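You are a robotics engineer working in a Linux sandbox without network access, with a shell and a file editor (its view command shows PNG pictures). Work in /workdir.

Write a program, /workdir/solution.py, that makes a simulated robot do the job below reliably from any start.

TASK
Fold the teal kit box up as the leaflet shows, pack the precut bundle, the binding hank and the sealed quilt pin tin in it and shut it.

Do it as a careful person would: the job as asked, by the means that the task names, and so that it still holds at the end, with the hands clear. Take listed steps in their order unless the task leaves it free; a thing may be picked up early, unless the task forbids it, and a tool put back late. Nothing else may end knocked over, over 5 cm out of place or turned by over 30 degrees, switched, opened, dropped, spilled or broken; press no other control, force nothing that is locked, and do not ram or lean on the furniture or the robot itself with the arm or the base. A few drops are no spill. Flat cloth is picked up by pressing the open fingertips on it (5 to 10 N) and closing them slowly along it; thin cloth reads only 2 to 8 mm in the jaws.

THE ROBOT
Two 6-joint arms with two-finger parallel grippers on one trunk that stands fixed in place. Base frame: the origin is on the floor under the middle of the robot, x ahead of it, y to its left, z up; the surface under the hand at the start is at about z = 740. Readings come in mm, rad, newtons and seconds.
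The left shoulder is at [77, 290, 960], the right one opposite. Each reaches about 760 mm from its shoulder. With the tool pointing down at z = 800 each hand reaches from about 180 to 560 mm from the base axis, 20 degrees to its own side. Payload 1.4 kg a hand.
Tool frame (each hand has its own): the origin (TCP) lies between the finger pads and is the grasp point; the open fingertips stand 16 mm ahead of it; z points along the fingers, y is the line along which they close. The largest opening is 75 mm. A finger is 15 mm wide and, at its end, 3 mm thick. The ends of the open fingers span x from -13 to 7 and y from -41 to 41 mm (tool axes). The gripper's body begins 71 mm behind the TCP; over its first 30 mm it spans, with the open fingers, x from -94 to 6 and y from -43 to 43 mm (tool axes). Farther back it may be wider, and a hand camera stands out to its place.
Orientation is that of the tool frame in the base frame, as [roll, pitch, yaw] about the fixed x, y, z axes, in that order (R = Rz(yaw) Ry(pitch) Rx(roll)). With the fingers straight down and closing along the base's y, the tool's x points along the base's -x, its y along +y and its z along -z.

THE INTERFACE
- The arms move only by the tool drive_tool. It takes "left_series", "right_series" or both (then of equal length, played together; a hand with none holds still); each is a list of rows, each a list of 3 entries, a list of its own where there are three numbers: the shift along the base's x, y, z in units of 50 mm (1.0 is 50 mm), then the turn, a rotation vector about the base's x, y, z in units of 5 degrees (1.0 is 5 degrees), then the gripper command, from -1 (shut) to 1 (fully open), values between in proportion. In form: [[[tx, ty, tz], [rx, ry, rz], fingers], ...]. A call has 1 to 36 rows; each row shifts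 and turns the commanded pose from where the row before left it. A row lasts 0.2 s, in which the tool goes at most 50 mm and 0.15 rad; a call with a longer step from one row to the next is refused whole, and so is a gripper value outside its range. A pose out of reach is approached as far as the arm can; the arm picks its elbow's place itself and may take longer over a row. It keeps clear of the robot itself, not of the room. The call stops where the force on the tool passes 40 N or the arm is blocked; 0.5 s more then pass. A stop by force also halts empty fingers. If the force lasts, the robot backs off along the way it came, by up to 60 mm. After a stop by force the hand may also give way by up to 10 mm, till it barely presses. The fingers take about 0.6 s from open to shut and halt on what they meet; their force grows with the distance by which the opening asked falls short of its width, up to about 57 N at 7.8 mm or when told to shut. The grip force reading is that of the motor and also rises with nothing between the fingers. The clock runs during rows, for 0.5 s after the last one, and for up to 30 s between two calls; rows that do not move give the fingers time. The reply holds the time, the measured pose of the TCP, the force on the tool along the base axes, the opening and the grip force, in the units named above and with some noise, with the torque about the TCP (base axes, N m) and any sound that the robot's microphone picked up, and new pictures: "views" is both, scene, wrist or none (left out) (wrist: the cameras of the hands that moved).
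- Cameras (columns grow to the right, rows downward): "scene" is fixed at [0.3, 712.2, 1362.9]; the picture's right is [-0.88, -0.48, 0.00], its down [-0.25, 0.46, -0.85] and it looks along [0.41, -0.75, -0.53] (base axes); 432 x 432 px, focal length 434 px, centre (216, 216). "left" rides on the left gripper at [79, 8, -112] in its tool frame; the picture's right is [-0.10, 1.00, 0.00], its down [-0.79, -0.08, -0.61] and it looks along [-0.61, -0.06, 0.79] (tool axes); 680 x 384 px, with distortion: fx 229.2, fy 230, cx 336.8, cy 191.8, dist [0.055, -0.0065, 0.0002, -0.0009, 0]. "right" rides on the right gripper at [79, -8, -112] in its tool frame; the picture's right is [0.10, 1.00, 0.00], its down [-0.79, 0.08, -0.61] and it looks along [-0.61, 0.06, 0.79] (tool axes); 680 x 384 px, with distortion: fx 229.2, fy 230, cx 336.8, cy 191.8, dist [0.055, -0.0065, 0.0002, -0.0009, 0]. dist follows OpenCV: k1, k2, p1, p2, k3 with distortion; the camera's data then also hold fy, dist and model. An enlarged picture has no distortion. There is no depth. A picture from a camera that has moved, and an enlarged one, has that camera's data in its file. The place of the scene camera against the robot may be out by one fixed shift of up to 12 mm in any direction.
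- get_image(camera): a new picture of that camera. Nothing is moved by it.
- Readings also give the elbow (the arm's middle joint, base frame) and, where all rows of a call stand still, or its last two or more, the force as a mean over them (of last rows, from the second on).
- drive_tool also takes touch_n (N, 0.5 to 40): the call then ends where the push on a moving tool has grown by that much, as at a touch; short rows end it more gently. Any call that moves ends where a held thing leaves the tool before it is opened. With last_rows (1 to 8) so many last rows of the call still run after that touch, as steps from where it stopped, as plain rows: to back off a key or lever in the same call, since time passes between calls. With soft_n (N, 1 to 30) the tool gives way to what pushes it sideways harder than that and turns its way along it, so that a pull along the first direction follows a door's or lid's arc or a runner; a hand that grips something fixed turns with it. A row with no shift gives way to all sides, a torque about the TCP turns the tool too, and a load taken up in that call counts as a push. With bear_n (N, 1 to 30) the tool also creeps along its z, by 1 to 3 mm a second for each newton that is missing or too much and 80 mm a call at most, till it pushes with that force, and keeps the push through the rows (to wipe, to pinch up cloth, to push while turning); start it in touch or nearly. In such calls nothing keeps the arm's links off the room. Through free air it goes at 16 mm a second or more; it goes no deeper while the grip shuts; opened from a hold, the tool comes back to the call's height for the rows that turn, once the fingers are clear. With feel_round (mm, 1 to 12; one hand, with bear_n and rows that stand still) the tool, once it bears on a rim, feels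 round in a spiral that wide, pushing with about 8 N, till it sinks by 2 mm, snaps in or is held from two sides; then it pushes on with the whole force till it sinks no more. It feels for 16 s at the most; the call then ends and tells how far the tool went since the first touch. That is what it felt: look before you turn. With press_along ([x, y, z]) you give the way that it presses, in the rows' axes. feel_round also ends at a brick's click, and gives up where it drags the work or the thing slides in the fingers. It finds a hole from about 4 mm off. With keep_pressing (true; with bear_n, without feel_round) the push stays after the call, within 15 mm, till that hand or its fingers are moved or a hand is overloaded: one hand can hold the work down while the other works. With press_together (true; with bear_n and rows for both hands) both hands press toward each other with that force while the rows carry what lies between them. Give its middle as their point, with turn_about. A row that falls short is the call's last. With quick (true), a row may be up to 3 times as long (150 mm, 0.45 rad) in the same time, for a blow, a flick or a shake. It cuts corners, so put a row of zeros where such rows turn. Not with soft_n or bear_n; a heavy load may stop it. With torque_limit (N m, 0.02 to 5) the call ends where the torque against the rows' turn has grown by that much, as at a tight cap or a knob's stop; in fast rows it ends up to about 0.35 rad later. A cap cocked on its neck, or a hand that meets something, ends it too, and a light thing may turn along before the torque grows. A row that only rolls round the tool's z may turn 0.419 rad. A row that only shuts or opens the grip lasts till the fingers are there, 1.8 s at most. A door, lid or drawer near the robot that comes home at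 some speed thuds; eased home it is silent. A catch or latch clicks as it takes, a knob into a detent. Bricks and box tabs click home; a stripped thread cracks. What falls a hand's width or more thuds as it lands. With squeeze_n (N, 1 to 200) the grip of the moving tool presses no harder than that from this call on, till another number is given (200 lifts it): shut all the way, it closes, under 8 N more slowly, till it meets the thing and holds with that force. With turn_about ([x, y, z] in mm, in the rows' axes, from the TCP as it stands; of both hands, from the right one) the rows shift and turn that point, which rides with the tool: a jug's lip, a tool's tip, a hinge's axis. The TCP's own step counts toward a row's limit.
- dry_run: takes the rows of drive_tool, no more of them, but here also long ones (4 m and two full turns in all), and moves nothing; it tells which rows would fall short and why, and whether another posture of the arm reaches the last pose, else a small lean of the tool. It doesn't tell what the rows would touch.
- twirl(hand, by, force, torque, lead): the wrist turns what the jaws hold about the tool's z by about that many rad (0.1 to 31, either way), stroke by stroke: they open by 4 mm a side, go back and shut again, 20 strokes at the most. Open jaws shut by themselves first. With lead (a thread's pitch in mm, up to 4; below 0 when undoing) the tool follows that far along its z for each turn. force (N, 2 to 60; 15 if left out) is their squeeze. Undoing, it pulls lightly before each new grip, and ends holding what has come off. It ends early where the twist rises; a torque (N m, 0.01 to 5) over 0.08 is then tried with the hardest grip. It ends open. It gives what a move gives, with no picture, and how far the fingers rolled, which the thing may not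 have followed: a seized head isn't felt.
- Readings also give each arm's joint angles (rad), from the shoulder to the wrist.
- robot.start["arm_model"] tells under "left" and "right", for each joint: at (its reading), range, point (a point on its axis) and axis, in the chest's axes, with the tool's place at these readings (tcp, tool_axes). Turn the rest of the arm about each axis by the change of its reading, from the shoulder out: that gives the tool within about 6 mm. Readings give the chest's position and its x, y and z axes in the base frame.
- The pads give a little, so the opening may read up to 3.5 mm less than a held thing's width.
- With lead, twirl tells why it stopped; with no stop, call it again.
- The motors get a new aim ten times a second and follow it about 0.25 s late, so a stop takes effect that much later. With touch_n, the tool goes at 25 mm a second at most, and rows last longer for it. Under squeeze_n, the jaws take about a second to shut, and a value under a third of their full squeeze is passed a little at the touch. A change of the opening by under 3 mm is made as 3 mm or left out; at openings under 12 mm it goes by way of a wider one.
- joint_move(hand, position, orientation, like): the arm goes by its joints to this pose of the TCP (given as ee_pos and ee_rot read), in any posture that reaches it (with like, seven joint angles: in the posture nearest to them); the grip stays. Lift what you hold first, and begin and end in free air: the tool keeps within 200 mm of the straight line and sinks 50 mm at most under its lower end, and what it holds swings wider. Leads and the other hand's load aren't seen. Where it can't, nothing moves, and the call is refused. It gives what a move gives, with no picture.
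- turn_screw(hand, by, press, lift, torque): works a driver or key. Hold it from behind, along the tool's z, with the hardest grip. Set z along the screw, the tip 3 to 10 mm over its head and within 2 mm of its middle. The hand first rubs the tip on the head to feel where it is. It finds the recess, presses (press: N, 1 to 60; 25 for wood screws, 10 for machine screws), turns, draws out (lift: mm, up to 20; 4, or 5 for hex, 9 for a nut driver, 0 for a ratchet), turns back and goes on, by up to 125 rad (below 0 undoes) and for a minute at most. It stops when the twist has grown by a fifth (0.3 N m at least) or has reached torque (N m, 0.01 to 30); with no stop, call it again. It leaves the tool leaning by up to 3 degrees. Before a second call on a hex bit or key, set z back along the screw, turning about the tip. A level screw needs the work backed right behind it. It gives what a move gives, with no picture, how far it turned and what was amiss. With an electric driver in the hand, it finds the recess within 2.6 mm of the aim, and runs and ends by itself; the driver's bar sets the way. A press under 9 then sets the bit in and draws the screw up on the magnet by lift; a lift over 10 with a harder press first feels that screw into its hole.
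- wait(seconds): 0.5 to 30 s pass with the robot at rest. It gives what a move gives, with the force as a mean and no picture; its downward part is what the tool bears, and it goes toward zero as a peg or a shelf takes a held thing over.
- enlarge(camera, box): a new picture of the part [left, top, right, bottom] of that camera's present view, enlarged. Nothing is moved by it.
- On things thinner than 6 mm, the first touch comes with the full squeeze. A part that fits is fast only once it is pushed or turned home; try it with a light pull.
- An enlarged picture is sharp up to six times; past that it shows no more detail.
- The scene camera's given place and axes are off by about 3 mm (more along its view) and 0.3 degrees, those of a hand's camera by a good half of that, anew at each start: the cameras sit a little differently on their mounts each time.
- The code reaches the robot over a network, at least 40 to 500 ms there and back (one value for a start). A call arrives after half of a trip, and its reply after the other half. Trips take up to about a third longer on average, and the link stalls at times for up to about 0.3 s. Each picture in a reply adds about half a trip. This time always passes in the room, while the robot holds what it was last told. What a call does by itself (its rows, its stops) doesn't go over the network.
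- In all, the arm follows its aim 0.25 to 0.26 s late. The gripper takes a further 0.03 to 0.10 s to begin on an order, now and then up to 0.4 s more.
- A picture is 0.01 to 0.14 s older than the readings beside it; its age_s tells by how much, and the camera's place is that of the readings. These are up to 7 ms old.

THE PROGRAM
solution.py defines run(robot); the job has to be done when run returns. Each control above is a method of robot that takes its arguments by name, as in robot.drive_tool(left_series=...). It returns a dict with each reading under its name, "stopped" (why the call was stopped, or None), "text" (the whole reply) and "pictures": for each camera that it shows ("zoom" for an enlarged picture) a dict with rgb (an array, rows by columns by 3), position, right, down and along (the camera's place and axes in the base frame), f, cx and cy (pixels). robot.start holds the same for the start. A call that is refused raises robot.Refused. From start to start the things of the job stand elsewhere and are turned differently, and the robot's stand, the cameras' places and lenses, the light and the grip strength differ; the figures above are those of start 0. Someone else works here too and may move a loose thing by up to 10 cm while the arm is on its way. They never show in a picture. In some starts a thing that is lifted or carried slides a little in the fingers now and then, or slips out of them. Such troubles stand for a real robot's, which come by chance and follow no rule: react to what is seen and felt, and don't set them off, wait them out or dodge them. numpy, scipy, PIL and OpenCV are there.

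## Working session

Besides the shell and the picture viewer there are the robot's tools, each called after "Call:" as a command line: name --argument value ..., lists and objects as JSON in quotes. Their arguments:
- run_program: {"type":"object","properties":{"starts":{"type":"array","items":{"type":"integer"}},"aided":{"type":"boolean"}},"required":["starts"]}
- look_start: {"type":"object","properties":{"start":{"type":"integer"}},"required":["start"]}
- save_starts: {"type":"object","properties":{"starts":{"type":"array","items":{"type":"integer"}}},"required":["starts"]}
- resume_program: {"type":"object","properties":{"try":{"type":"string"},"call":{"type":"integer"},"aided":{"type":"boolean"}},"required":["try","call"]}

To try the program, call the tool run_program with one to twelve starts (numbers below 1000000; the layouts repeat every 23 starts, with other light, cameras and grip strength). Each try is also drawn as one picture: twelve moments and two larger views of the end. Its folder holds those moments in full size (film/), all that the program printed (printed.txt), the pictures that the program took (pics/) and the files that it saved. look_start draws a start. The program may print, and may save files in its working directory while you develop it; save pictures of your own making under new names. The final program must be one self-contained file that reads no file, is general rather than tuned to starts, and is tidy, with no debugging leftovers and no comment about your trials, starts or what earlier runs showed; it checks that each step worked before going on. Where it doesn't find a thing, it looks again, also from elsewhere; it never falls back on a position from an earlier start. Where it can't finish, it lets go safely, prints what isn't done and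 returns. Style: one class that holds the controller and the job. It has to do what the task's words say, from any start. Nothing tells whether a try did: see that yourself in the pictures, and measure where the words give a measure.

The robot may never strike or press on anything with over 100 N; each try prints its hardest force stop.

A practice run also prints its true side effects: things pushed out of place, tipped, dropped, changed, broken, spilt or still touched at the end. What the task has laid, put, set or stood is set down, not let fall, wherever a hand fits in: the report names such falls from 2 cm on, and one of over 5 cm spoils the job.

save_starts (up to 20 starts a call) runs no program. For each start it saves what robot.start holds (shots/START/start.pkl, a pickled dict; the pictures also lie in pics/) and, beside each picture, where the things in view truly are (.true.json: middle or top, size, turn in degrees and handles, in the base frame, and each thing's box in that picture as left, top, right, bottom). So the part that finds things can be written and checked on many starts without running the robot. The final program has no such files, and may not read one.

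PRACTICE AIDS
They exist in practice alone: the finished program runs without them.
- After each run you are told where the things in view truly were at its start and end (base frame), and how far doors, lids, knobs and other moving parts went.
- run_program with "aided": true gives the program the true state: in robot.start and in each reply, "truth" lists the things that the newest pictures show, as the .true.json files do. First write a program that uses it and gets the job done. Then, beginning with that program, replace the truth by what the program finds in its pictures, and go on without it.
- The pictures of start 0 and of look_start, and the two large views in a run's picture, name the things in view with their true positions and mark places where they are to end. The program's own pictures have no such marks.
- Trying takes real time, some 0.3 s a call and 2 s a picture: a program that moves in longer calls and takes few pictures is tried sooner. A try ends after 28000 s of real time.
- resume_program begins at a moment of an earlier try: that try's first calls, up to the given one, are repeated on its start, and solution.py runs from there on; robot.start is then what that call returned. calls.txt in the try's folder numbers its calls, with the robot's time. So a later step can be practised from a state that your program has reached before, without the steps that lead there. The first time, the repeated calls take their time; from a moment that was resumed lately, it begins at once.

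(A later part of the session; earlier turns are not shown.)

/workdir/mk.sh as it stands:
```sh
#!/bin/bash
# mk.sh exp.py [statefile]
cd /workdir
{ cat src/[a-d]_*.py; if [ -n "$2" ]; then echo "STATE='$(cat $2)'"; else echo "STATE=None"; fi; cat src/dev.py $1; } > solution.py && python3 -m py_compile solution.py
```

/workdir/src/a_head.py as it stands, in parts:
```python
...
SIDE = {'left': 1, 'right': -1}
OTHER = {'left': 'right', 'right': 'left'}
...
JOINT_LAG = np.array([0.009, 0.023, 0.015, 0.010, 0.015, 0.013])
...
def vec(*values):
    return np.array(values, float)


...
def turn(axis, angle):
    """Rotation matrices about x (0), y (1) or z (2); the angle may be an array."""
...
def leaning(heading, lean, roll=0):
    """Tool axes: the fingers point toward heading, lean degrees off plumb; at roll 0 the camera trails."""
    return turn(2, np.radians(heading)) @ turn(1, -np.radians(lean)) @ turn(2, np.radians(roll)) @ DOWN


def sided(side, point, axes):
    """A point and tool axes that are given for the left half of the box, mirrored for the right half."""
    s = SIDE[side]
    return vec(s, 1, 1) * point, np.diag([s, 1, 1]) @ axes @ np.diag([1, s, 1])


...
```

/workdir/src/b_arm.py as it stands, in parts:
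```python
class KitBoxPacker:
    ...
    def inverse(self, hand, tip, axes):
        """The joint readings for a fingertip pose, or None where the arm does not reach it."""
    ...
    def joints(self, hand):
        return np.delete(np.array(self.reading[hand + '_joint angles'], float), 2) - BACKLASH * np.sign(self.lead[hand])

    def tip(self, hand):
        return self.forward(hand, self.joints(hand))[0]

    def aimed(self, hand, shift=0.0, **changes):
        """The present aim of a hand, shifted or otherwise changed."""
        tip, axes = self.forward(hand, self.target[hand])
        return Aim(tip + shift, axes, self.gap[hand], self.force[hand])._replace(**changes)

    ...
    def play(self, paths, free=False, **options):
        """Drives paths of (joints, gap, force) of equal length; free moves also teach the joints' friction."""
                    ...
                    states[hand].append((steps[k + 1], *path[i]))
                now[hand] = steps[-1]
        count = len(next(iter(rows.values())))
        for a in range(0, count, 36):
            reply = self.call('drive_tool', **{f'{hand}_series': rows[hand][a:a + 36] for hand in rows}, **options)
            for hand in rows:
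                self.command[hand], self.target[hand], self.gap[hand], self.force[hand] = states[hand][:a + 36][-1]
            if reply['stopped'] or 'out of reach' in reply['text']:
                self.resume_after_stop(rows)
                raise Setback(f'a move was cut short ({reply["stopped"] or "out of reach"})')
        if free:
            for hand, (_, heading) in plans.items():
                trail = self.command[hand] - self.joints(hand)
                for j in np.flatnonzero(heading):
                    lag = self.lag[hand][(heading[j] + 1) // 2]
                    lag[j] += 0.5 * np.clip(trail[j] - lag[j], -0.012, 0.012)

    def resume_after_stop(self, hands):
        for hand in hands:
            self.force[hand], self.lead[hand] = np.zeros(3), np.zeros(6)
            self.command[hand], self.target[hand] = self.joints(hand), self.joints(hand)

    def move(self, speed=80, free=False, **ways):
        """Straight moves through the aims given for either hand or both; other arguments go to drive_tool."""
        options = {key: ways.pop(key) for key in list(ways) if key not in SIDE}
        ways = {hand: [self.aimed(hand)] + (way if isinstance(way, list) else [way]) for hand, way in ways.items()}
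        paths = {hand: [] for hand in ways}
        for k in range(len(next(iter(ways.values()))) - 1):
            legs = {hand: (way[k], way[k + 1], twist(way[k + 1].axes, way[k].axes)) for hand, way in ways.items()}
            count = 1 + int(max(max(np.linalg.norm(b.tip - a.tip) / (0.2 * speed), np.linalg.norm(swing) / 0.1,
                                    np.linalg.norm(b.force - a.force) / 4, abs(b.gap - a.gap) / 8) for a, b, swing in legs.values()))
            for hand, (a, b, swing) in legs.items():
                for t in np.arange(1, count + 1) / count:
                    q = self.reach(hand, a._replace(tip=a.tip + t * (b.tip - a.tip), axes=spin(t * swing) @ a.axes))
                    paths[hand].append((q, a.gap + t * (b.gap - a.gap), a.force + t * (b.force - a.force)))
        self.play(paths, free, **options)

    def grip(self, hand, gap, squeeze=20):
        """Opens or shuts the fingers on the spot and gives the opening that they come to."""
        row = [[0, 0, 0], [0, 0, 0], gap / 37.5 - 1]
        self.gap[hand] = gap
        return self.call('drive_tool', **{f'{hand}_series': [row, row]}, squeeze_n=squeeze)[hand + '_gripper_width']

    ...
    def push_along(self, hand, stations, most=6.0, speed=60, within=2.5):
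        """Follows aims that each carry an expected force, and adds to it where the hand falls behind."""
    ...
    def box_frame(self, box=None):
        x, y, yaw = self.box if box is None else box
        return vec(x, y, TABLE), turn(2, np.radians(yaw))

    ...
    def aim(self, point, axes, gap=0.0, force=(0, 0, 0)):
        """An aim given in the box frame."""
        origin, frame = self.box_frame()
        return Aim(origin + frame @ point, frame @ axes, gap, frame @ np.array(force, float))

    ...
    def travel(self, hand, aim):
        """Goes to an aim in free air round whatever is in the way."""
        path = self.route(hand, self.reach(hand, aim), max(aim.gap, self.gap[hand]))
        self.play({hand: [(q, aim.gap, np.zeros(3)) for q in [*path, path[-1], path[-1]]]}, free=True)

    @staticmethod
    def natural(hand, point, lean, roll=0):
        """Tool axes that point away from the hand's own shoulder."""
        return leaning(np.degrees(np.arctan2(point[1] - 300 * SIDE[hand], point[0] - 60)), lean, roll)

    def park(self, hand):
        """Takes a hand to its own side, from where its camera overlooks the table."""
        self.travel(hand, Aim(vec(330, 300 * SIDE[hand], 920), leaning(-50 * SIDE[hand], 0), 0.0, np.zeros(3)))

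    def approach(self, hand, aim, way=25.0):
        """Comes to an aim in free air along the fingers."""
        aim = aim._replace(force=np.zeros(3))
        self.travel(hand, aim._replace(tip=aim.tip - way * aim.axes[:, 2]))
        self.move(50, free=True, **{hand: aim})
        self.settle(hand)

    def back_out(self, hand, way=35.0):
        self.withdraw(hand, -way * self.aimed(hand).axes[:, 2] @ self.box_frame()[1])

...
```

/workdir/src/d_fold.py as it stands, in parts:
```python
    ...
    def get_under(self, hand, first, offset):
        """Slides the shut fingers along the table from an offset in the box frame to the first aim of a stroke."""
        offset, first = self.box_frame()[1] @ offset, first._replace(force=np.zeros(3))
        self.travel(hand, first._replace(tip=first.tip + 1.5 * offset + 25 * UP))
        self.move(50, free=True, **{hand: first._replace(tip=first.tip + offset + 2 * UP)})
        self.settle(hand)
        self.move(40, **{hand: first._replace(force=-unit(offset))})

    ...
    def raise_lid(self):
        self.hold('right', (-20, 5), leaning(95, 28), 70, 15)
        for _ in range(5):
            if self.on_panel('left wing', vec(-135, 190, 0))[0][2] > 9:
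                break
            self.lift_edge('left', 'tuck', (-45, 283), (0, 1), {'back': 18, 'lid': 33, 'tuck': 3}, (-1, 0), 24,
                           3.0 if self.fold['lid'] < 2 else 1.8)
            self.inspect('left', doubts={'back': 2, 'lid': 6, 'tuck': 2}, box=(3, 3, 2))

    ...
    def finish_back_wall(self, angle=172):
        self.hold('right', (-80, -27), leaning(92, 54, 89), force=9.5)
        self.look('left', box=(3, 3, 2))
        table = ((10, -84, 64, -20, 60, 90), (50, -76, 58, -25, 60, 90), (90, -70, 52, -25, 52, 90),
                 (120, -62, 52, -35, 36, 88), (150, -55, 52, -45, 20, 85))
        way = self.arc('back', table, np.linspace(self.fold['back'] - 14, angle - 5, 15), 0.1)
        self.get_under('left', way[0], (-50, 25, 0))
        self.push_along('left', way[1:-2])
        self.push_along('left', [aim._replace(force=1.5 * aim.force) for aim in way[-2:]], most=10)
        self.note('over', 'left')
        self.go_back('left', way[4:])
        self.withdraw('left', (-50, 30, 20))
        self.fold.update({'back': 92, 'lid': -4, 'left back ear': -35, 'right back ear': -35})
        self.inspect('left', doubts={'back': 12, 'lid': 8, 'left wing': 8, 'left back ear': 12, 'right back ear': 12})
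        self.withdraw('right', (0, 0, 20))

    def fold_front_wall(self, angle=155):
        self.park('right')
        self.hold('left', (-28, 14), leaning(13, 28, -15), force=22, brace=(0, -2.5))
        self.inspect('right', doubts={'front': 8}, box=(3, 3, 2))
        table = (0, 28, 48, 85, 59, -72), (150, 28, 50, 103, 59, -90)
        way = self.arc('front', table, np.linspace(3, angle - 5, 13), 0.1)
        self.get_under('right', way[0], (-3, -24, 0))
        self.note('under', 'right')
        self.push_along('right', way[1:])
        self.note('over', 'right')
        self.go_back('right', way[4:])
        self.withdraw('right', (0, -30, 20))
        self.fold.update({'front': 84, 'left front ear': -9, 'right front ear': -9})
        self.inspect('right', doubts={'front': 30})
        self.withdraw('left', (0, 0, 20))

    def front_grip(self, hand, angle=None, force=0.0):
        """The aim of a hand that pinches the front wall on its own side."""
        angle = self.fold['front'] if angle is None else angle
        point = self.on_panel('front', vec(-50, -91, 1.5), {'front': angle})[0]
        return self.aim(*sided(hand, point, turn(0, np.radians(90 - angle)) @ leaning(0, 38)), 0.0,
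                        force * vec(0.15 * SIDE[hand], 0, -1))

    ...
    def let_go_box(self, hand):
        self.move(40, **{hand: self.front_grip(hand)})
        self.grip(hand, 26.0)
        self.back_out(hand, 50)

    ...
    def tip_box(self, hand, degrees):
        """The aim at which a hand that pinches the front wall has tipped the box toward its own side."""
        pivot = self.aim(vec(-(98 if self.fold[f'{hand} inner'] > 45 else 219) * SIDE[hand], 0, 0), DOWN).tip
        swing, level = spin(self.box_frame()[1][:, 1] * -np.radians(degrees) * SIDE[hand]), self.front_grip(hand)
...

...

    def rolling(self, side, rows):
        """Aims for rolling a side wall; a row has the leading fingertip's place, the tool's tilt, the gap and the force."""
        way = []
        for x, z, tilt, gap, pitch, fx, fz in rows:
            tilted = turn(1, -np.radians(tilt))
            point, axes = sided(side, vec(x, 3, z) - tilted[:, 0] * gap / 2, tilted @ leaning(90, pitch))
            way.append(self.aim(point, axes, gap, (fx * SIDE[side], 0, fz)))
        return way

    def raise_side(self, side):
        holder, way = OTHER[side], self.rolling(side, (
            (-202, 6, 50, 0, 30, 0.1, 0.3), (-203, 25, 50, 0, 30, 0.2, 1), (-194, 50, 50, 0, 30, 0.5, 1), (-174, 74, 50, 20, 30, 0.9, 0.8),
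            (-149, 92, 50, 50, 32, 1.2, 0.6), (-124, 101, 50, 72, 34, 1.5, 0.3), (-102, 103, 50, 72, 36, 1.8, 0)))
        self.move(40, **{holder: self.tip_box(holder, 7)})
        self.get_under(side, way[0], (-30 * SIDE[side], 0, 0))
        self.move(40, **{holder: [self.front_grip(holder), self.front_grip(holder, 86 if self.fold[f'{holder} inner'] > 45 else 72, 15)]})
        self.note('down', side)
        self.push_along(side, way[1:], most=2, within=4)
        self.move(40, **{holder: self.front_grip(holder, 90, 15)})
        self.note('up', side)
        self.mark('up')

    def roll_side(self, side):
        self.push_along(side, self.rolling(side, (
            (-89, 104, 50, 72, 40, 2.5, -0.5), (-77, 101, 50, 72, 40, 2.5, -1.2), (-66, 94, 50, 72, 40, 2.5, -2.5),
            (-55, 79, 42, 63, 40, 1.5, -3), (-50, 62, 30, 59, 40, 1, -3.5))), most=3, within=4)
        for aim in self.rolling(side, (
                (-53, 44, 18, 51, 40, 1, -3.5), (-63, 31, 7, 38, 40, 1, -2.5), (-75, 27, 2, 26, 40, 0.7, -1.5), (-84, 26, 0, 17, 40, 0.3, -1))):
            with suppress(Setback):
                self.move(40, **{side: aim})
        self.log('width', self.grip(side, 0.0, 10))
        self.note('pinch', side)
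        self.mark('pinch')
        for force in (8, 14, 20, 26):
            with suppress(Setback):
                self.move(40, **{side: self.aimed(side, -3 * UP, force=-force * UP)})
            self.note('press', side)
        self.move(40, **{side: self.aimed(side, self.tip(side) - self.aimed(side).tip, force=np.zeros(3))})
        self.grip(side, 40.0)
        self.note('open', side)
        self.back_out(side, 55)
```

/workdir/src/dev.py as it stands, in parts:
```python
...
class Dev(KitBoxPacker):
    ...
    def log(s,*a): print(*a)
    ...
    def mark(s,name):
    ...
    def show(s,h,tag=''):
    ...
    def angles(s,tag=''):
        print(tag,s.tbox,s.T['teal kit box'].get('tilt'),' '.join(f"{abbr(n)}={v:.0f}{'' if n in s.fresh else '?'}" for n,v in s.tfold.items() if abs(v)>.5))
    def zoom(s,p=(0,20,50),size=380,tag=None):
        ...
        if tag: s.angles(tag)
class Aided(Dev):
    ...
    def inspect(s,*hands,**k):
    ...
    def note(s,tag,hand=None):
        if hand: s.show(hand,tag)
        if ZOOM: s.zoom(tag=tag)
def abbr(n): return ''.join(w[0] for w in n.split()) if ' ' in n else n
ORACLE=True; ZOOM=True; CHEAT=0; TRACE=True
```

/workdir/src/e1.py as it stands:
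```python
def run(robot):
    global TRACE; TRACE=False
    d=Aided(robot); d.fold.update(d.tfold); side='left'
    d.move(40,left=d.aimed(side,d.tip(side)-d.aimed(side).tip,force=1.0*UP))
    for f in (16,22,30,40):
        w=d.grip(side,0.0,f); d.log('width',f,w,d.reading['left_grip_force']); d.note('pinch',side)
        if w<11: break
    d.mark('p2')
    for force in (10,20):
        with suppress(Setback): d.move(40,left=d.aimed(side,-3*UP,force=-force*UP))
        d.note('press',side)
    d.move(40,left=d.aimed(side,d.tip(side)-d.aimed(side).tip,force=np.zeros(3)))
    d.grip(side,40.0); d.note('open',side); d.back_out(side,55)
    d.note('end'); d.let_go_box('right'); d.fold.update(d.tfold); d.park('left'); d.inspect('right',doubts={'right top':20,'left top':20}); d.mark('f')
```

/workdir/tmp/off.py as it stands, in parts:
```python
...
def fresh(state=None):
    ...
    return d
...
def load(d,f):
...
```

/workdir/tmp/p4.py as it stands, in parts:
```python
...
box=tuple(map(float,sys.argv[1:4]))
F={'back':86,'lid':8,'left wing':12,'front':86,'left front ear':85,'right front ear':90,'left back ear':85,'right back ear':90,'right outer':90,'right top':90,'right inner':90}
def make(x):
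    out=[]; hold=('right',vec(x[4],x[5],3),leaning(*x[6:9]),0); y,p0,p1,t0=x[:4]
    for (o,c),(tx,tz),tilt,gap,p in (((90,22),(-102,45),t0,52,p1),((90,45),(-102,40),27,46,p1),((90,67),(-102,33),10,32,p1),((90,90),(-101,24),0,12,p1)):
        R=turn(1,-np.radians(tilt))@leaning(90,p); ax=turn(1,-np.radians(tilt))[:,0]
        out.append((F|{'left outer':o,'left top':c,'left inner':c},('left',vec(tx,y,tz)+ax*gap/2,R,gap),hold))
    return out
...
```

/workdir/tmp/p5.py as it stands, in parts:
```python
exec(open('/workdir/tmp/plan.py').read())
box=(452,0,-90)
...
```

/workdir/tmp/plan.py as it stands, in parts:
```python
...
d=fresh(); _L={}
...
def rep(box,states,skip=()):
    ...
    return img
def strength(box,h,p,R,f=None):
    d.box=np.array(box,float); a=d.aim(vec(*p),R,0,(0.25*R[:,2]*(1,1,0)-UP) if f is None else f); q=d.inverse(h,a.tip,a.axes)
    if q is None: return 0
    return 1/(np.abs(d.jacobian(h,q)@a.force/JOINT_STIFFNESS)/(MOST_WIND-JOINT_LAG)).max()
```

```bash
cd /workdir
cat > tmp/p6.py <<'E'
exec(open('/workdir/tmp/plan.py').read())
import pickle
D=pickle.load(open('/workdir/runs/055_start19/p094_zoom.pkl','rb')) if 0 else None
box=(452,0,-90)
F={'lid':-5,'left wing':13,'front':90,'back':90,'left front ear':90,'right front ear':90,'right back ear':90,'left back ear':90,'left outer':90,'right outer':90,'right top':90,'right inner':90}
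def st(x,y,z,tilt,gap,pitch):
    T=turn(1,-np.radians(tilt)); return ('left',vec(x,y,z)-T[:,0]*gap/2,T@leaning(90,pitch),gap)
H=('right',*sided('right',vec(-50,-59,33.5),leaning(0,38)),3)
for back in (90,95):
  print(back)
  for row,top,inn in (((-66,3,94,50,72,40),50,20),((-55,6,79,42,63,41),65,25),((-50,10,62,30,59,43),70,30),((-53,14,44,18,51,45),80,40),((-62,17,29,7,40,47),90,50),((-73,18,23,2,28,48),95,62),((-84,18,22,0,17,48),80,90),((-90,18,12,0,9,48),90,90)):
    rep(box,[(F|{'left top':top,'left inner':inn,'back':back},st(*row),H)],skip=('left outer','left top','left inner','left front ear','left back ear','front','base'))
h,p,R,g=st(-90,18,12,0,9,48); print('strength',strength(box,h,p,R,vec(0,0,-1)),strength(box,h,p,R,vec(0,0.3,-1)), strength(box,h,p+vec(0,-55,50),R,vec(0,0,-1)))
a=d.aim(p,R); print(d.inverse(h,a.tip,a.axes).round(2).tolist())
for f in sorted(glob.glob('/workdir/runs/055_start19/p*_zoom.pkl')):
    D=pickle.load(open(f,'rb')); print(f[-13:],D['q']['left'].round(2).tolist())
E
python3 tmp/p6.py
```

```text
90
l [-89.   3.  66.] m=0.64 c=27 left wing[-92 -35 -63] t=53 a=63 | r [ 50. -59.  34.] m=0.96 c=12 right top[  6 -10 -48] t=64 a=37 gap=95
l [-78.   6.  58.] m=0.68 c=22 left wing[-103  -32  -66] t=55 a=63 | r [ 50. -59.  34.] m=0.96 c=12 right top[  6 -10 -48] t=64 a=37 gap=87
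l [-76.  10.  47.] m=0.75 c=21 left wing[-103  -30  -66] t=52 a=63 | r [ 50. -59.  34.] m=0.96 c=12 right top[  6 -10 -48] t=64 a=37 gap=78
l [-77.  14.  36.] m=0.82 c=14 left wing[-103   25  -66] t=41 a=63 | r [ 50. -59.  34.] m=0.96 c=12 right top[  6 -10 -48] t=64 a=37 gap=71
l [-82.  17.  27.] m=0.88 c=16 left wing[-103   30  -66] t=31 a=63 | r [ 50. -59.  34.] m=0.96 c=12 right top[  6 -10 -48] t=64 a=37 gap=66
l [-87.  18.  23.] m=0.90 c=19 left wing[-103   25  -66] t=27 a=63 | r [ 50. -59.  34.] m=0.96 c=12 right top[  6 -10 -48] t=64 a=37 gap=64
l [-92.  18.  22.] m=0.90 c=21 left wing[-103   18  -66] t=27 a=63 | r [ 50. -59.  34.] m=0.96 c=12 right top[  6 -10 -48] t=64 a=37 gap=63
l [-94.  18.  12.] m=0.90 c=20 left wing[-103   15  -66] t=17 a=63 | r [ 50. -59.  34.] m=0.96 c=12 right top[  6 -10 -48] t=64 a=37 gap=58
95
l [-89.   3.  66.] m=0.64 c=17 left wing[-80 -35 -60] t=53 a=63 | r [ 50. -59.  34.] m=0.96 c=12 right top[  6 -10 -48] t=64 a=19 gap=95
l [-78.   6.  58.] m=0.68 c=12 left wing[-92 -32 -63] t=55 a=63 | r [ 50. -59.  34.] m=0.96 c=12 right top[  6 -10 -48] t=64 a=19 gap=87
l [-76.  10.  47.] m=0.75 c=10 left wing[-100    0  -74] t=52 a=63 | r [ 50. -59.  34.] m=0.96 c=12 right top[  6 -10 -48] t=64 a=19 gap=78
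l [-77.  14.  36.] m=0.82 c=4 left wing[-103   25  -66] t=41 a=62 | r [ 50. -59.  34.] m=0.96 c=12 right top[  6 -10 -48] t=64 a=19 gap=71
l [-82.  17.  27.] m=0.88 c=4 left wing[-103   30  -66] t=31 a=58 | r [ 50. -59.  34.] m=0.96 c=12 right top[  6 -10 -48] t=64 a=19 gap=66
l [-87.  18.  23.] m=0.90 c=8 left wing[-103   25  -66] t=27 a=59 | r [ 50. -59.  34.] m=0.96 c=12 right top[  6 -10 -48] t=64 a=19 gap=64
l [-92.  18.  22.] m=0.90 c=9 left wing[-103   18  -66] t=27 a=59 | r [ 50. -59.  34.] m=0.96 c=12 right top[  6 -10 -48] t=64 a=19 gap=63
l [-94.  18.  12.] m=0.90 c=9 left wing[-103   15  -66] t=17 a=59 | r [ 50. -59.  34.] m=0.96 c=12 right top[  6 -10 -48] t=64 a=19 gap=58
strength 10.514907593962437 16.88002070000403 11.164693301480654
[0.59, 0.64, 2.16, -0.4, 2.0, 0.42]
p088_zoom.pkl [0.57, 0.63, 1.97, -0.02, 1.91, 0.45]
p089_zoom.pkl [0.57, 0.63, 1.97, -0.02, 1.91, 0.45]
p090_zoom.pkl [0.57, 0.63, 1.97, -0.0, 1.92, 0.44]
p091_zoom.pkl [0.57, 0.63, 1.97, 0.0, 1.93, 0.44]
p092_zoom.pkl [0.57, 0.63, 1.97, 0.01, 1.93, 0.43]
p093_zoom.pkl [0.57, 0.63, 1.97, 0.01, 1.93, 0.43]
p094_zoom.pkl [0.57, 0.63, 1.98, -0.02, 1.92, 0.43]
p095_zoom.pkl [0.6, 0.46, 2.0, 0.18, 1.93, 0.47]
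```

```bash
cd /workdir && cat > tmp/q.py <<'E'
exec(open('/workdir/tmp/off.py').read())
np.set_printoptions(precision=3)
for run,st in (('055','f'),('054','f'),('054','e'),('053','d')):
    d=fresh(f'/workdir/runs/{run}_start19/state_{st}.txt')
    f=[f for f in sorted(glob.glob(f'/workdir/runs/{run}_start19/p*.pkl')) if int(f.split('/p')[-1][:3])==d.n][0]; D=pickle.load(open(f,'rb'))
    for h in SIDE: print(run,st,h,d.command[h]-D['q'][h],d.lead[h])
print(D['reading']['text'])
E
python3 tmp/q.py
```

```text
055 f left [-0.036 -0.04   0.001 -0.011 -0.061 -0.016] [-0.009 -0.023 -0.011  0.01  -0.021 -0.011]
055 f right [ 0.007  0.021 -0.016  0.009  0.016 -0.014] [ 0.011  0.025 -0.02   0.016  0.017 -0.016]
054 f left [-0.007 -0.021 -0.008  0.002 -0.015  0.012] [-0.009 -0.023 -0.011  0.01  -0.021  0.014]
054 f right [ 0.011 -0.018  0.014 -0.02   0.016 -0.013] [ 0.011 -0.019  0.009 -0.017  0.017 -0.016]
054 e left [-0.012 -0.02   0.013  0.006 -0.027 -0.011] [-0.009 -0.019  0.009  0.002 -0.018 -0.014]
054 e right [-0.001  0.02  -0.014  0.005 -0.006 -0.003] [-0.007  0.025 -0.02   0.014 -0.015 -0.015]
053 d left [ 0.004  0.079  0.048  0.043  0.066 -0.023] [-0.008  0.022 -0.008 -0.001 -0.013 -0.01 ]
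053 d right [ 0.013 -0.029  0.021  0.021  0.018  0.012] [ 0.012 -0.024  0.012  0.012  0.016  0.016]
clock: 563.1
left_ee_pos: [392.2, 65.9, 777.2]
left_ee_rot: [-3.04, 0.644, 1.623]
left_contact_force: [-2.4, 2.8, 16.7]
left_ft_torque: [-0.11, -0.1, 0.13]
left_gripper_width: 2.8
left_grip_force: 20.3
left_joint angles: [0.454, 0.632, 0.0, 1.894, 0.368, 0.962, -1.019]
left_elbow: [218.0, 222.8, 1173.0]
right_ee_pos: [413.6, -102.5, 805.8]
right_ee_rot: [3.14, 0.625, 3.094]
right_contact_force: [6.2, 3.2, -2.2]
right_ft_torque: [0.04, -0.01, 0.05]
right_gripper_width: 39.9
right_grip_force: 0.0
right_joint angles: [0.602, 0.431, 0.0, 2.115, 0.072, 1.932, 0.552]
right_elbow: [167.0, -226.0, 1199.9]
right joints allow a turn about the tool's z of: [1.396, -2.793]
chest position: [-0.1, 0.2, 959.9]
chest axes: [[1.0, 0.0, 0.0002], [0.0, 1.0, 0.0], [-0.0002, 0.0, 1.0]]
```

```bash
cd /workdir && python3 - <<'E'
s=open('src/d_fold.py').read()
old=s[s.index("    def rolling("):]
new='''    def rolling(self, side, rows):
        """Aims for rolling a side wall; a row has the leading fingertip's place, the tool's tilt and pitch, the gap and the force."""
        way = []
        for x, y, z, tilt, pitch, gap, fx, fz in rows:
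            tilted = turn(1, -np.radians(tilt))
            point, axes = sided(side, vec(x, y, z) - tilted[:, 0] * gap / 2, tilted @ leaning(90, pitch))
            way.append(self.aim(point, axes, gap, (fx * SIDE[side], 0, fz)))
        return way

    def raise_side(self, side):
        holder, way = OTHER[side], self.rolling(side, (
            (-202, 3, 6, 50, 30, 0, 0.1, 0.3), (-203, 3, 25, 50, 30, 0, 0.2, 1), (-194, 3, 50, 50, 30, 0, 0.5, 1),
            (-174, 3, 74, 50, 30, 20, 0.9, 0.8), (-149, 3, 92, 50, 32, 50, 1.2, 0.6), (-124, 3, 101, 50, 34, 72, 1.5, 0.3),
            (-102, 3, 103, 50, 36, 72, 1.8, 0)))
        self.move(40, **{holder: self.tip_box(holder, 7)})
        self.get_under(side, way[0], (-30 * SIDE[side], 0, 0))
        self.move(40, **{holder: [self.front_grip(holder), self.front_grip(holder, 86, 15)]})
        self.note('down', side)
        self.push_along(side, way[1:], most=2, within=4)
        self.move(40, **{holder: self.front_grip(holder, 90, 15)})
        self.note('up', side)
        self.mark('up')

    def roll_side(self, side):
        self.push_along(side, self.rolling(side, (
            (-89, 3, 104, 50, 40, 72, 2.5, -0.5), (-77, 3, 101, 50, 40, 72, 2.5, -1.2), (-66, 3, 94, 50, 40, 72, 2.5, -2.5),
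            (-55, 6, 79, 42, 41, 63, 1.5, -3), (-50, 10, 62, 30, 43, 59, 1, -3.5))), most=3, within=4)
        for aim in self.rolling(side, (
                (-53, 14, 44, 18, 45, 51, 1, -3.5), (-61, 17, 30, 7, 47, 41, 1, -2.5), (-72, 18, 24, 2, 48, 29, 0.5, -1),
                (-80, 18, 24, 0, 48, 24, 0, 0))):
            with suppress(Setback):
                self.move(40, **{side: aim})
        self.note('low', side)
        self.log('width', self.grip(side, 0.0, 32))
        self.note('pinch', side)
        self.mark('pinch')
        self.log('width', self.grip(side, 0.0, 5), self.reading[side + '_grip_force'])
        for depth, force in ((18, 6), (14, 11), (12, 16)):
            aim, = self.rolling(side, [(-94.5, 18, depth, 0, 48, 0, 0, 0)])
            with suppress(Setback):
                self.move(20, **{side: aim._replace(force=force * self.box_frame()[1] @ (0, 0.3, -1))})
            self.note('press', side)
        self.move(40, **{side: self.aimed(side, self.tip(side) - self.aimed(side).tip, force=np.zeros(3))})
        self.grip(side, 34.0)
        self.note('open', side)
        self.back_out(side, 65)

'''
s=s.replace(old,new); open('src/d_fold.py','w').write(s)
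s=open('src/b_arm.py').read()
s=s.replace("""        self.play({hand: [(q, aim.gap, np.zeros(3)) for q in [*path, path[-1], path[-1]]]}, free=True)
""","""        self.play({hand: [(q, aim.gap, np.zeros(3)) for q in [*path, path[-1], path[-1]]]}, free=True)
        # In free air the joints are close behind the robot's own command, whatever earlier stops have done to it.
        trail = self.command[hand] - self.joints(hand)
        if (np.abs(trail) > JOINT_LAG + 0.018).any():
            self.log('resync', hand, trail * 1000)
            self.command[hand] = self.joints(hand) + self.lead[hand]
            self.move(free=True, **{hand: [self.aimed(hand)] * 2})
""")
open('src/b_arm.py','w').write(s)
E
cat > src/e1.py <<'E'
def run(robot):
    global TRACE; TRACE=False
    d=Aided(robot); d.fold.update(d.tfold); side='left'
    d.roll_side(side)
    d.note('end'); d.fold.update(d.tfold); d.let_go_box('right'); d.park('left'); d.inspect('right',doubts={'right top':20,'left top':20}); d.mark('f')
E
./mk.sh src/e1.py runs/054_start19/state_up.txt && python3 dry.py
```

```text
width 74.9
mark pinch
width 74.9 0.0
mark f
dry ok
```

Call:
resume_program --try "054_start19" --call 407 --aided true

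```text
start 19: the program ran to its end; ended at 706 s after 33 calls; force stops 0; side effects: none; picture: runs/056_start19/film.png
truly, at the start (base frame, mm): teal kit box middle [463.0, -45.0, 741.0], turned -81.0 degrees; precut bundle middle [567.0, -341.0, 749.0], turned 65.0 degrees; teal kit box inside top [466.0, -44.0, 743.0], turned -81.0 degrees; binding hank middle [555.0, 411.0, 748.0], turned -178.0 degrees; sealed quilt pin tin middle [630.0, -224.0, 748.0], turned -167.0 degrees; teal kit box left front ear middle [357.0, 61.0, 741.0], turned to -0.0 degrees (shut 90.0, open 0.0); teal kit box left wall top middle [437.0, 113.0, 741.0], turned to 0.0 degrees (shut 90.0, open 0.0); teal kit box left inner wall middle [432.0, 144.0, 741.0], turned to 0.0 degrees (shut 90.0, open 0.0); teal kit box left outer wall middle [442.0, 81.0, 741.0], turned to -0.0 degrees (shut 90.0, open 0.0); teal kit box right front ear middle [396.0, -178.0, 741.0], turned to -0.0 degrees (shut 90.0, open 0.0); teal kit box front wall middle [376.0, -59.0, 741.0], turned to 0.0 degrees (shut 90.0, open 0.0); teal kit box left back ear middle [529.0, 88.0, 741.0], turned to 0.0 degrees (shut 90.0, open 0.0); teal kit box right outer wall middle [483.0, -171.0, 741.0], turned to -0.0 degrees (shut 90.0, open 0.0); teal kit box right wall top middle [488.0, -203.0, 741.0], turned to 0.0 degrees (shut 90.0, open 0.0); teal kit box right inner wall middle [493.0, -234.0, 741.0], turned to 0.0 degrees (shut 90.0, open 0.0); teal kit box back wall middle [550.0, -31.0, 741.0], turned to -0.0 degrees (shut 90.0, open 0.0)
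truly, at the end (base frame, mm): teal kit box middle [484.0, -8.0, 741.0], turned -82.0 degrees; precut bundle middle [567.0, -341.0, 749.0], turned 65.0 degrees; teal kit box inside top [488.0, -7.0, 743.0], turned -82.0 degrees; binding hank middle [555.0, 411.0, 748.0], turned -178.0 degrees; sealed quilt pin tin middle [630.0, -224.0, 748.0], turned -167.0 degrees; teal kit box front wall middle [424.0, -16.0, 770.0], turned to 87.3 degrees (shut 90.0, open 0.0); teal kit box right wall top middle [497.0, -102.0, 801.0], turned to 71.7 degrees (shut 90.0, open 0.0); teal kit box right front ear middle [464.0, -107.0, 770.0], turned to 89.5 degrees (shut 90.0, open 0.0); teal kit box right inner wall middle [497.0, -98.0, 773.0], turned to 107.2 degrees (shut 90.0, open 0.0); teal kit box lid middle [559.0, 3.0, 856.0], turned to -5.3 degrees (shut 90.0, open 0.0); teal kit box right outer wall middle [498.0, -105.0, 771.0], turned to 89.8 degrees (shut 90.0, open 0.0); teal kit box tuck flap middle [574.0, 5.0, 937.0], turned to 0.4 degrees (shut 90.0, open 0.0); teal kit box right lid wing middle [574.0, -105.0, 857.0], turned to 0.0 degrees (shut 90.0, open 0.0); teal kit box right back ear middle [533.0, -97.0, 772.0], turned to 89.5 degrees (shut 90.0, open 0.0); teal kit box left inner wall middle [469.0, 97.0, 805.0], turned to 51.4 degrees (shut 90.0, open 0.0); teal kit box left front ear middle [437.0, 82.0, 770.0], turned to 89.4 degrees (shut 90.0, open 0.0)
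truly, parts that move: teal kit box left front ear turns from 90 (shut) to 0 (open) degrees: -0 at the start, -17.8 to 160.7 on the way, 89.4 at the end; teal kit box left wall top turns from 90 (shut) to 0 (open) degrees: 0 at the start, 0 to 95.7 on the way, 59.6 at the end; teal kit box left inner wall turns from 90 (shut) to 0 (open) degrees: 0 at the start, 0 to 90 on the way, 51.4 at the end; teal kit box left outer wall turns from 90 (shut) to 0 (open) degrees: -0 at the start, -0 to 90.5 on the way, 61.7 at the end; teal kit box right front ear turns from 90 (shut) to 0 (open) degrees: -0 at the start, -0 to 89.6 on the way, 89.5 at the end; teal kit box front wall turns from 90 (shut) to 0 (open) degrees: 0 at the start, 0 to 91.3 on the way, 87.3 at the end; teal kit box left back ear turns from 90 (shut) to 0 (open) degrees: 0 at the start, -37.2 to 172 on the way, 88 at the end; teal kit box right outer wall turns from 90 (shut) to 0 (open) degrees: -0 at the start, -0 to 89.8 on the way, 89.8 at the end
  >> ['stopped in row 1 (left hand): the held thing left the tool; the commanded pose is now the measured one']
low l p=[-87.7  17.6  23.1] err=[0. 0. 0.] F=[0. 0. 0.] w=23.4
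low [454.  -6. -91.] 0 front=91 back=85? lid=-5? lfe=91 lbe=89 lw=13? lo=89 lt=96 li=65 rfe=90 rbe=90 ro=90 rt=72 ri=107
width 19.9
pinch l p=[-88.3  18.4  23.4] err=[-0.5  0.8  0.3] F=[0. 0. 0.] w=19.9
pinch [455.  -7. -91.] 0 front=91 back=85? lid=-5? lfe=91 lbe=90 lw=13? lo=90 lt=82 li=83 rfe=90 rbe=90 ro=90 rt=72 ri=107
MARK pinch 420 t=680
width 18.2 5.9
press l p=[-90.6  18.8  22. ] err=[3.8 0.8 4. ] F=[ 0.   1.8 -6. ] w=18.5
press [456.  -7. -91.] 0 front=91 back=85? lid=-5? lfe=90 lbe=90 lw=13? lo=89 lt=80 li=89 rfe=90 rbe=90 ro=90 rt=72 ri=107
press l p=[-91.   20.5  14.9] err=[3.5 2.5 0.9] F=[  0.    3.3 -11. ] w=19.2
press [456.  -7. -91.] 0 front=90 back=85? lid=-5? lfe=90 lbe=90 lw=13? lo=89 lt=79 li=89 rfe=90 rbe=90 ro=90 rt=72 ri=107
press l p=[-91.8  18.9  13.6] err=[2.7 0.9 1.6] F=[  0.    4.8 -16. ] w=19.2
press [456.  -7. -91.] 0 front=90 back=85? lid=-5? lfe=90 lbe=90 lw=13? lo=89 lt=79 li=89 rfe=90 rbe=90 ro=90 rt=72 ri=107
open l p=[-89.5  21.2  15.4] err=[2.3 2.4 1.8] F=[0. 0. 0.] w=33.9
open [456.  -7. -91.] 0 front=91 back=85? lid=-5? lfe=90 lbe=89 lw=13? lo=88 lt=78 li=82 rfe=90 rbe=90 ro=90 rt=72 ri=107
end [453.  -5. -90.] 0 front=91 back=85? lid=-5? lfe=89 lbe=89 lw=13? lo=82 lt=60 li=57 rfe=90 rbe=90 ro=90 rt=72 ri=107
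resync right [ 73.1 -80.8 219.7 -62.9 173.  110.9]
oracle [484.  -8. -82.] 0 front=87 back=85? lid=-5 lfe=89 lbe=88? lw=13? lo=62? lt=60? li=51 rfe=90 rbe=90 ro=90 rt=72 ri=107
MARK f 440 t=706
```

```bash
cd /workdir && head -8 runs/056_start19/printed.txt | cut -c1-200; tail -12 runs/056_start19/calls.txt; ls runs/056_start19/film
```

```text
  >> ['stopped in row 1 (left hand): the held thing left the tool; the commanded pose is now the measured one']
low l p=[-87.7  17.6  23.1] err=[0. 0. 0.] F=[0. 0. 0.] w=23.4
low [454.  -6. -91.] 0 front=91 back=85? lid=-5? lfe=91 lbe=89 lw=13? lo=89 lt=96 li=65 rfe=90 rbe=90 ro=90 rt=72 ri=107
width 19.9
pinch l p=[-88.3  18.4  23.4] err=[-0.5  0.8  0.3] F=[0. 0. 0.] w=19.9
pinch [455.  -7. -91.] 0 front=91 back=85? lid=-5? lfe=91 lbe=90 lw=13? lo=90 lt=82 li=83 rfe=90 rbe=90 ro=90 rt=72 ri=107
MARK pinch 420 t=680
width 18.2 5.9
429 689.2 s drive_tool
430 689.3 s enlarge
431 691.2 s drive_tool
432 691.4 s enlarge
433 693.0 s drive_tool
434 694.2 s drive_tool
435 696.6 s drive_tool
436 701.1 s drive_tool
437 704.7 s drive_tool
438 705.9 s drive_tool
439 706.0 s get_image
440 706.3 s get_image
00_563s.png
01_594s.png
02_594s.png
03_625s.png
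04_625s.png
05_658s.png
06_658s.png
07_694s.png
08_694s.png
09_706s.png
10_706s.png
11_706s.png
```

View /workdir/runs/056_start19/film.png

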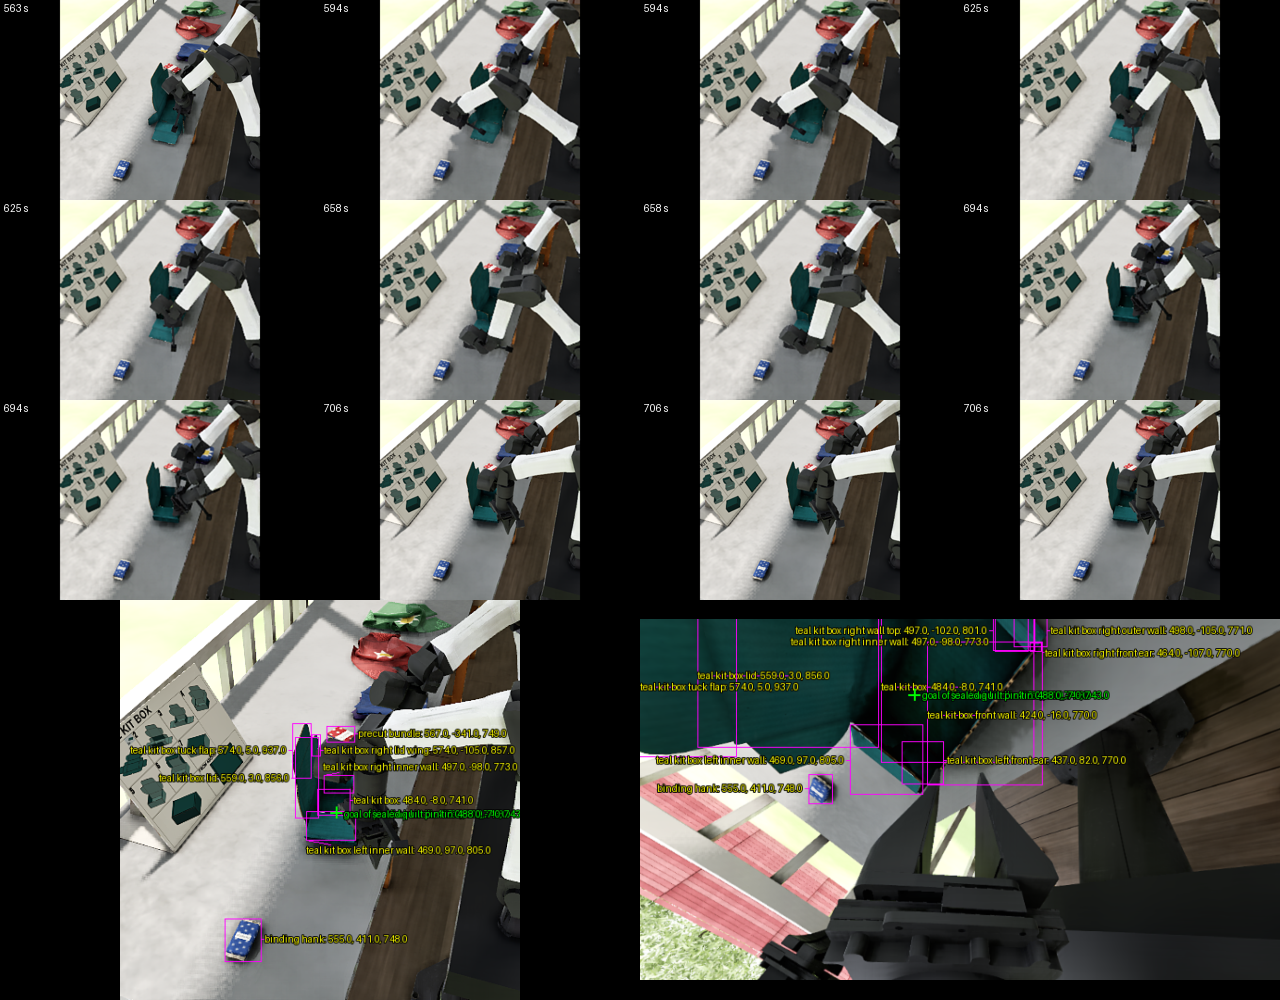

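```bash
cd /workdir && cat > tmp/q.py <<'E'
exec(open('/workdir/tmp/off.py').read())
np.set_printoptions(precision=3)
d=fresh('/workdir/runs/056_start19/state_f.txt')
print('target',d.target['right'],'cmd',d.command['right'])
for f in sorted(glob.glob('/workdir/runs/056_start19/p*.pkl'))[-3:]:
    D=pickle.load(open(f,'rb')); print(f[-14:],D['q']['right'],D['reading']['right_joint angles'],D['reading']['right_contact_force'])
E
python3 tmp/q.py
```

```text
target [ 0.63   0.366  1.756  0.724  1.451 -1.522] cmd [ 0.647  0.34   1.772  0.701  1.474 -1.509]
/p093_zoom.pkl [ 0.42   0.641  1.871  0.414  0.937 -0.982] [0.417, 0.642, 0.0, 1.871, 0.414, 0.935, -0.984] [-0.7, 0.1, 0.7]
p094_right.pkl [ 0.634  0.359  1.758  0.744  1.448 -1.515] [0.637, 0.358, 0.0, 1.758, 0.744, 1.45, -1.513] [5.9, 3.8, -0.7]
p095_scene.pkl [ 0.634  0.359  1.758  0.744  1.448 -1.515] [0.637, 0.358, 0.0, 1.758, 0.744, 1.45, -1.513] [5.9, 3.8, -0.7]
```

```bash
cd /workdir && cat > tmp/q.py <<'E'
exec(open('/workdir/tmp/off.py').read())
np.set_printoptions(precision=3)
for f in sorted(glob.glob('/workdir/runs/054_start19/p08[4-8]*.pkl'))+sorted(glob.glob('/workdir/runs/056_start19/p*.pkl'))+sorted(glob.glob('/workdir/runs/055_start19/p*.pkl')):
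    D=pickle.load(open(f,'rb')); r=D['reading']; print(f[14:],r['right_ee_pos'],r['right_contact_force'],'L',r['left_ee_pos'],r['left_contact_force'],r['left_gripper_width'],r['left_grip_force'])
E
python3 tmp/q.py; grep -n '>>' runs/05[2-5]*/printed.txt
```

```text
054_start19/p084_scene.pkl [392.8, -77.2, 778.8] [-1.6, -1.1, 1.6] L [445.5, 95.4, 862.9] [1.2, 0.9, -3.7] 0.0 18.4
054_start19/p085_zoom.pkl [389.4, -79.3, 775.5] [1.0, -6.1, 20.1] L [457.5, 204.2, 746.0] [1.1, 0.9, 2.9] 0.0 18.2
054_start19/p086_zoom.pkl [392.7, -78.1, 777.3] [-4.5, -2.9, 15.8] L [453.1, 127.6, 814.7] [3.8, 2.4, -3.4] 72.1 0.1
054_start19/p087_zoom.pkl [392.6, -78.1, 777.3] [-3.3, -2.2, 15.9] L [453.8, 90.1, 769.6] [-4.9, 5.0, 4.3] 21.7 12.6
054_start19/p088_zoom.pkl [392.8, -78.1, 777.2] [-2.8, -2.0, 15.9] L [453.5, 92.8, 768.7] [-1.1, -0.2, 13.7] 21.7 12.3
056_start19/p087_zoom.pkl [393.4, -76.1, 778.4] [-0.6, -0.1, 0.6] L [466.1, 89.7, 762.0] [-0.5, 1.1, 1.9] 23.4 8.7
056_start19/p088_zoom.pkl [393.9, -76.3, 778.6] [0.3, -2.0, 1.3] L [466.3, 89.8, 762.0] [-1.3, 1.9, 2.6] 19.9 28.0
056_start19/p089_zoom.pkl [394.4, -76.3, 778.7] [0.4, -0.8, -0.3] L [467.6, 93.4, 760.1] [-4.1, 0.1, 13.0] 18.5 7.2
056_start19/p090_zoom.pkl [394.7, -76.5, 778.6] [0.3, -0.2, -0.5] L [469.0, 92.9, 753.4] [-4.3, -0.6, 15.8] 19.2 8.7
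056_start19/p091_zoom.pkl [394.8, -76.6, 778.6] [0.3, -0.5, -1.0] L [468.1, 93.9, 752.5] [-5.0, -0.4, 20.2] 19.2 7.7
056_start19/p092_zoom.pkl [394.7, -76.6, 778.7] [0.5, -0.2, 0.6] L [469.8, 89.0, 755.1] [-1.4, -0.2, -0.4] 33.9 0.6
056_start19/p093_zoom.pkl [393.5, -76.0, 778.9] [-0.7, 0.1, 0.7] L [426.5, 92.6, 801.8] [5.4, -1.8, -3.5] 33.9 0.1
056_start19/p094_right.pkl [410.6, -69.8, 896.1] [5.9, 3.8, -0.7] L [324.7, 304.1, 936.8] [-0.9, -1.1, -3.2] 0.0 30.0
056_start19/p095_scene.pkl [410.6, -69.8, 896.1] [5.9, 3.8, -0.7] L [324.7, 304.1, 936.8] [-0.9, -1.1, -3.2] 0.0 30.0
055_start19/p088_zoom.pkl [392.5, -78.1, 777.5] [-2.8, -2.3, 16.3] L [453.8, 90.1, 771.2] [-0.6, 2.7, -5.0] 21.0 15.2
055_start19/p089_zoom.pkl [392.5, -78.1, 777.5] [-4.1, -2.7, 15.2] L [453.8, 90.1, 771.3] [-0.7, 1.9, -4.7] 20.3 19.8
055_start19/p090_zoom.pkl [392.7, -78.1, 777.4] [-2.5, -1.6, 15.4] L [454.4, 93.5, 772.5] [-1.1, 2.7, -2.9] 12.2 19.4
055_start19/p091_zoom.pkl [392.7, -78.1, 777.4] [-2.5, -2.5, 15.5] L [454.0, 95.2, 772.5] [-0.6, 2.5, -4.9] 8.8 35.0
055_start19/p092_zoom.pkl [392.8, -78.0, 777.2] [-3.8, -1.9, 15.6] L [451.7, 96.4, 770.7] [-2.3, 2.5, 16.8] 8.8 34.5
055_start19/p093_zoom.pkl [393.0, -78.1, 777.2] [-3.0, -3.0, 16.0] L [451.5, 96.6, 770.3] [-6.2, 4.5, 23.7] 8.8 35.1
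055_start19/p094_zoom.pkl [392.7, -78.0, 777.4] [-1.7, -2.3, 15.8] L [455.2, 97.6, 772.1] [-1.1, 0.2, 0.5] 39.5 0.3
055_start19/p095_zoom.pkl [392.7, -78.0, 777.4] [-3.0, -3.0, 16.8] L [424.6, 94.4, 818.5] [4.9, -2.9, -1.6] 39.5 0.0
055_start19/p096_right.pkl [406.3, -20.2, 882.3] [-4.6, -6.0, -0.6] L [324.8, 305.1, 936.9] [0.9, -1.1, -1.8] 0.0 46.1
055_start19/p097_scene.pkl [406.3, -20.2, 882.3] [-4.6, -6.0, -0.6] L [324.8, 305.1, 936.9] [0.9, -1.1, -1.8] 0.0 46.1
runs/055_start19/printed.txt:18:  >> ["left hand out of reach, approached as far as the arm can: row 1 (row 1: the arm can't take that pose from this posture; short by 0.0 mm and 0.052 rad)"]
```

```bash
cd /workdir
python3 - <<'E'
s=open('src/b_arm.py').read()
old=s[s.index("    def resume_after_stop"):s.index("    def move(")]
new='''    def resume_after_stop(self, moved, both):
        """A stop resets the commands of both hands, so a hand that was only pressing has to press anew."""
        pressing = {hand: self.aimed(hand) for hand in SIDE if both and hand not in moved and self.force[hand].any()}
        for hand in SIDE if both else moved:
            self.force[hand], self.lead[hand] = np.zeros(3), np.zeros(6)
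            self.command[hand], self.target[hand] = self.joints(hand), self.joints(hand)
        if pressing:
            self.move(**pressing)

'''
s=s.replace(old,new).replace("self.resume_after_stop(rows)","self.resume_after_stop(rows, bool(reply['stopped']))")
open('src/b_arm.py','w').write(s)
s=open('src/d_fold.py').read()
old=s[s.index("        for aim in self.rolling(side, (\n                (-53, 14"):]
new='''        for aim in self.rolling(side, (
                (-53, 14, 44, 18, 45, 51, 1, -3.5), (-61, 17, 29, 5, 47, 42, 1, -2.5), (-72, 18, 20, -5, 48, 31, 0.5, -0.5))):
            with suppress(Setback):
                self.move(40, **{side: aim})
        self.note('low', side)
        self.mark('low')
        for squeeze in (30, 35, 40, 40):
            with suppress(Setback):
                self.move(15, squeeze_n=squeeze, **{side: self.rolling(side, [(-93, 18, 24, 2, 48, 0, 0, 2.5)] * 2)})
            width = self.grip(side, 0.0, squeeze)
            self.note('pinch', side)
            self.log('width', width, self.grip(side, 0.0, 5), self.reading[side + '_grip_force'])
            if width < 11:
                break
        self.mark('pinch')
        self.press_side(side)

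    def press_side(self, side):
        for depth, force in ((18, 6), (12, 12), (8, 18), (6, 24)):
            aim, = self.rolling(side, [(-94.5, 18, depth, 0, 48, 0, 0, 0)])
            with suppress(Setback):
                self.move(20, **{side: aim._replace(gap=self.gap[side], force=force * self.box_frame()[1] @ (0, 0.3, -1))})
            self.note('press %s' % self.reading[side + '_contact_force'], side)
        self.move(40, **{side: self.aimed(side, self.tip(side) - self.aimed(side).tip, force=np.zeros(3))})
        self.grip(side, 34.0)
        self.back_out(side, 65)

'''
s=s.replace(old,new); open('src/d_fold.py','w').write(s)
s=open('src/dev.py').read()
s=s.replace("""' '.join(f"{abbr(n)}={v:.0f}{'' if n in s.fresh else '?'}" for n,v in s.tfold.items() if abs(v)>.5))""","""' '.join(f"{abbr(n)}={v:.0f}{'' if n in s.fresh else '?'}" for n,v in s.tfold.items() if abs(v-SHOWN.get(n,0))>.7)); SHOWN.update({n:v for n,v in s.tfold.items() if abs(v-SHOWN.get(n,0))>.7})""").replace("ORACLE=True;","SHOWN={}; ORACLE=True;").replace("print(tag,s.tbox,s.T['teal kit box'].get('tilt'),","print(tag,s.tbox,s.T['teal kit box'].get('tilt') or '',")
s=s.replace("""        if hand: s.show(hand,tag)
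        if ZOOM: s.zoom(tag=tag)""","""        if hand: s.show(hand,tag)
        if ZOOM: s.zoom(tag='   ' if hand else tag)""")
open('src/dev.py','w').write(s)
E
cat > src/e1.py <<'E'
def run(robot):
    global TRACE; TRACE=False
    d=Aided(robot); d.fold.update(d.tfold); side='left'
    d.roll_side(side)
    d.note('end'); d.fold.update(d.tfold); d.let_go_box('right'); d.park('left'); d.inspect('right',doubts={'right top':20,'left top':20}); d.mark('f')
    aim,=d.rolling('right',[(-94.5+15,18,24,0,48,30,0,0)])
    d.approach('right',aim,60); d.press_side('right'); d.note('end'); d.mark('g')
E
./mk.sh src/e1.py runs/054_start19/state_up.txt && python3 dry.py
```

```text
mark low
width 74.9 74.9 0.0
width 74.9 74.9 0.0
width 74.9 74.9 0.0
width 74.9 74.9 0.0
mark pinch
mark f
mark g
dry ok
```

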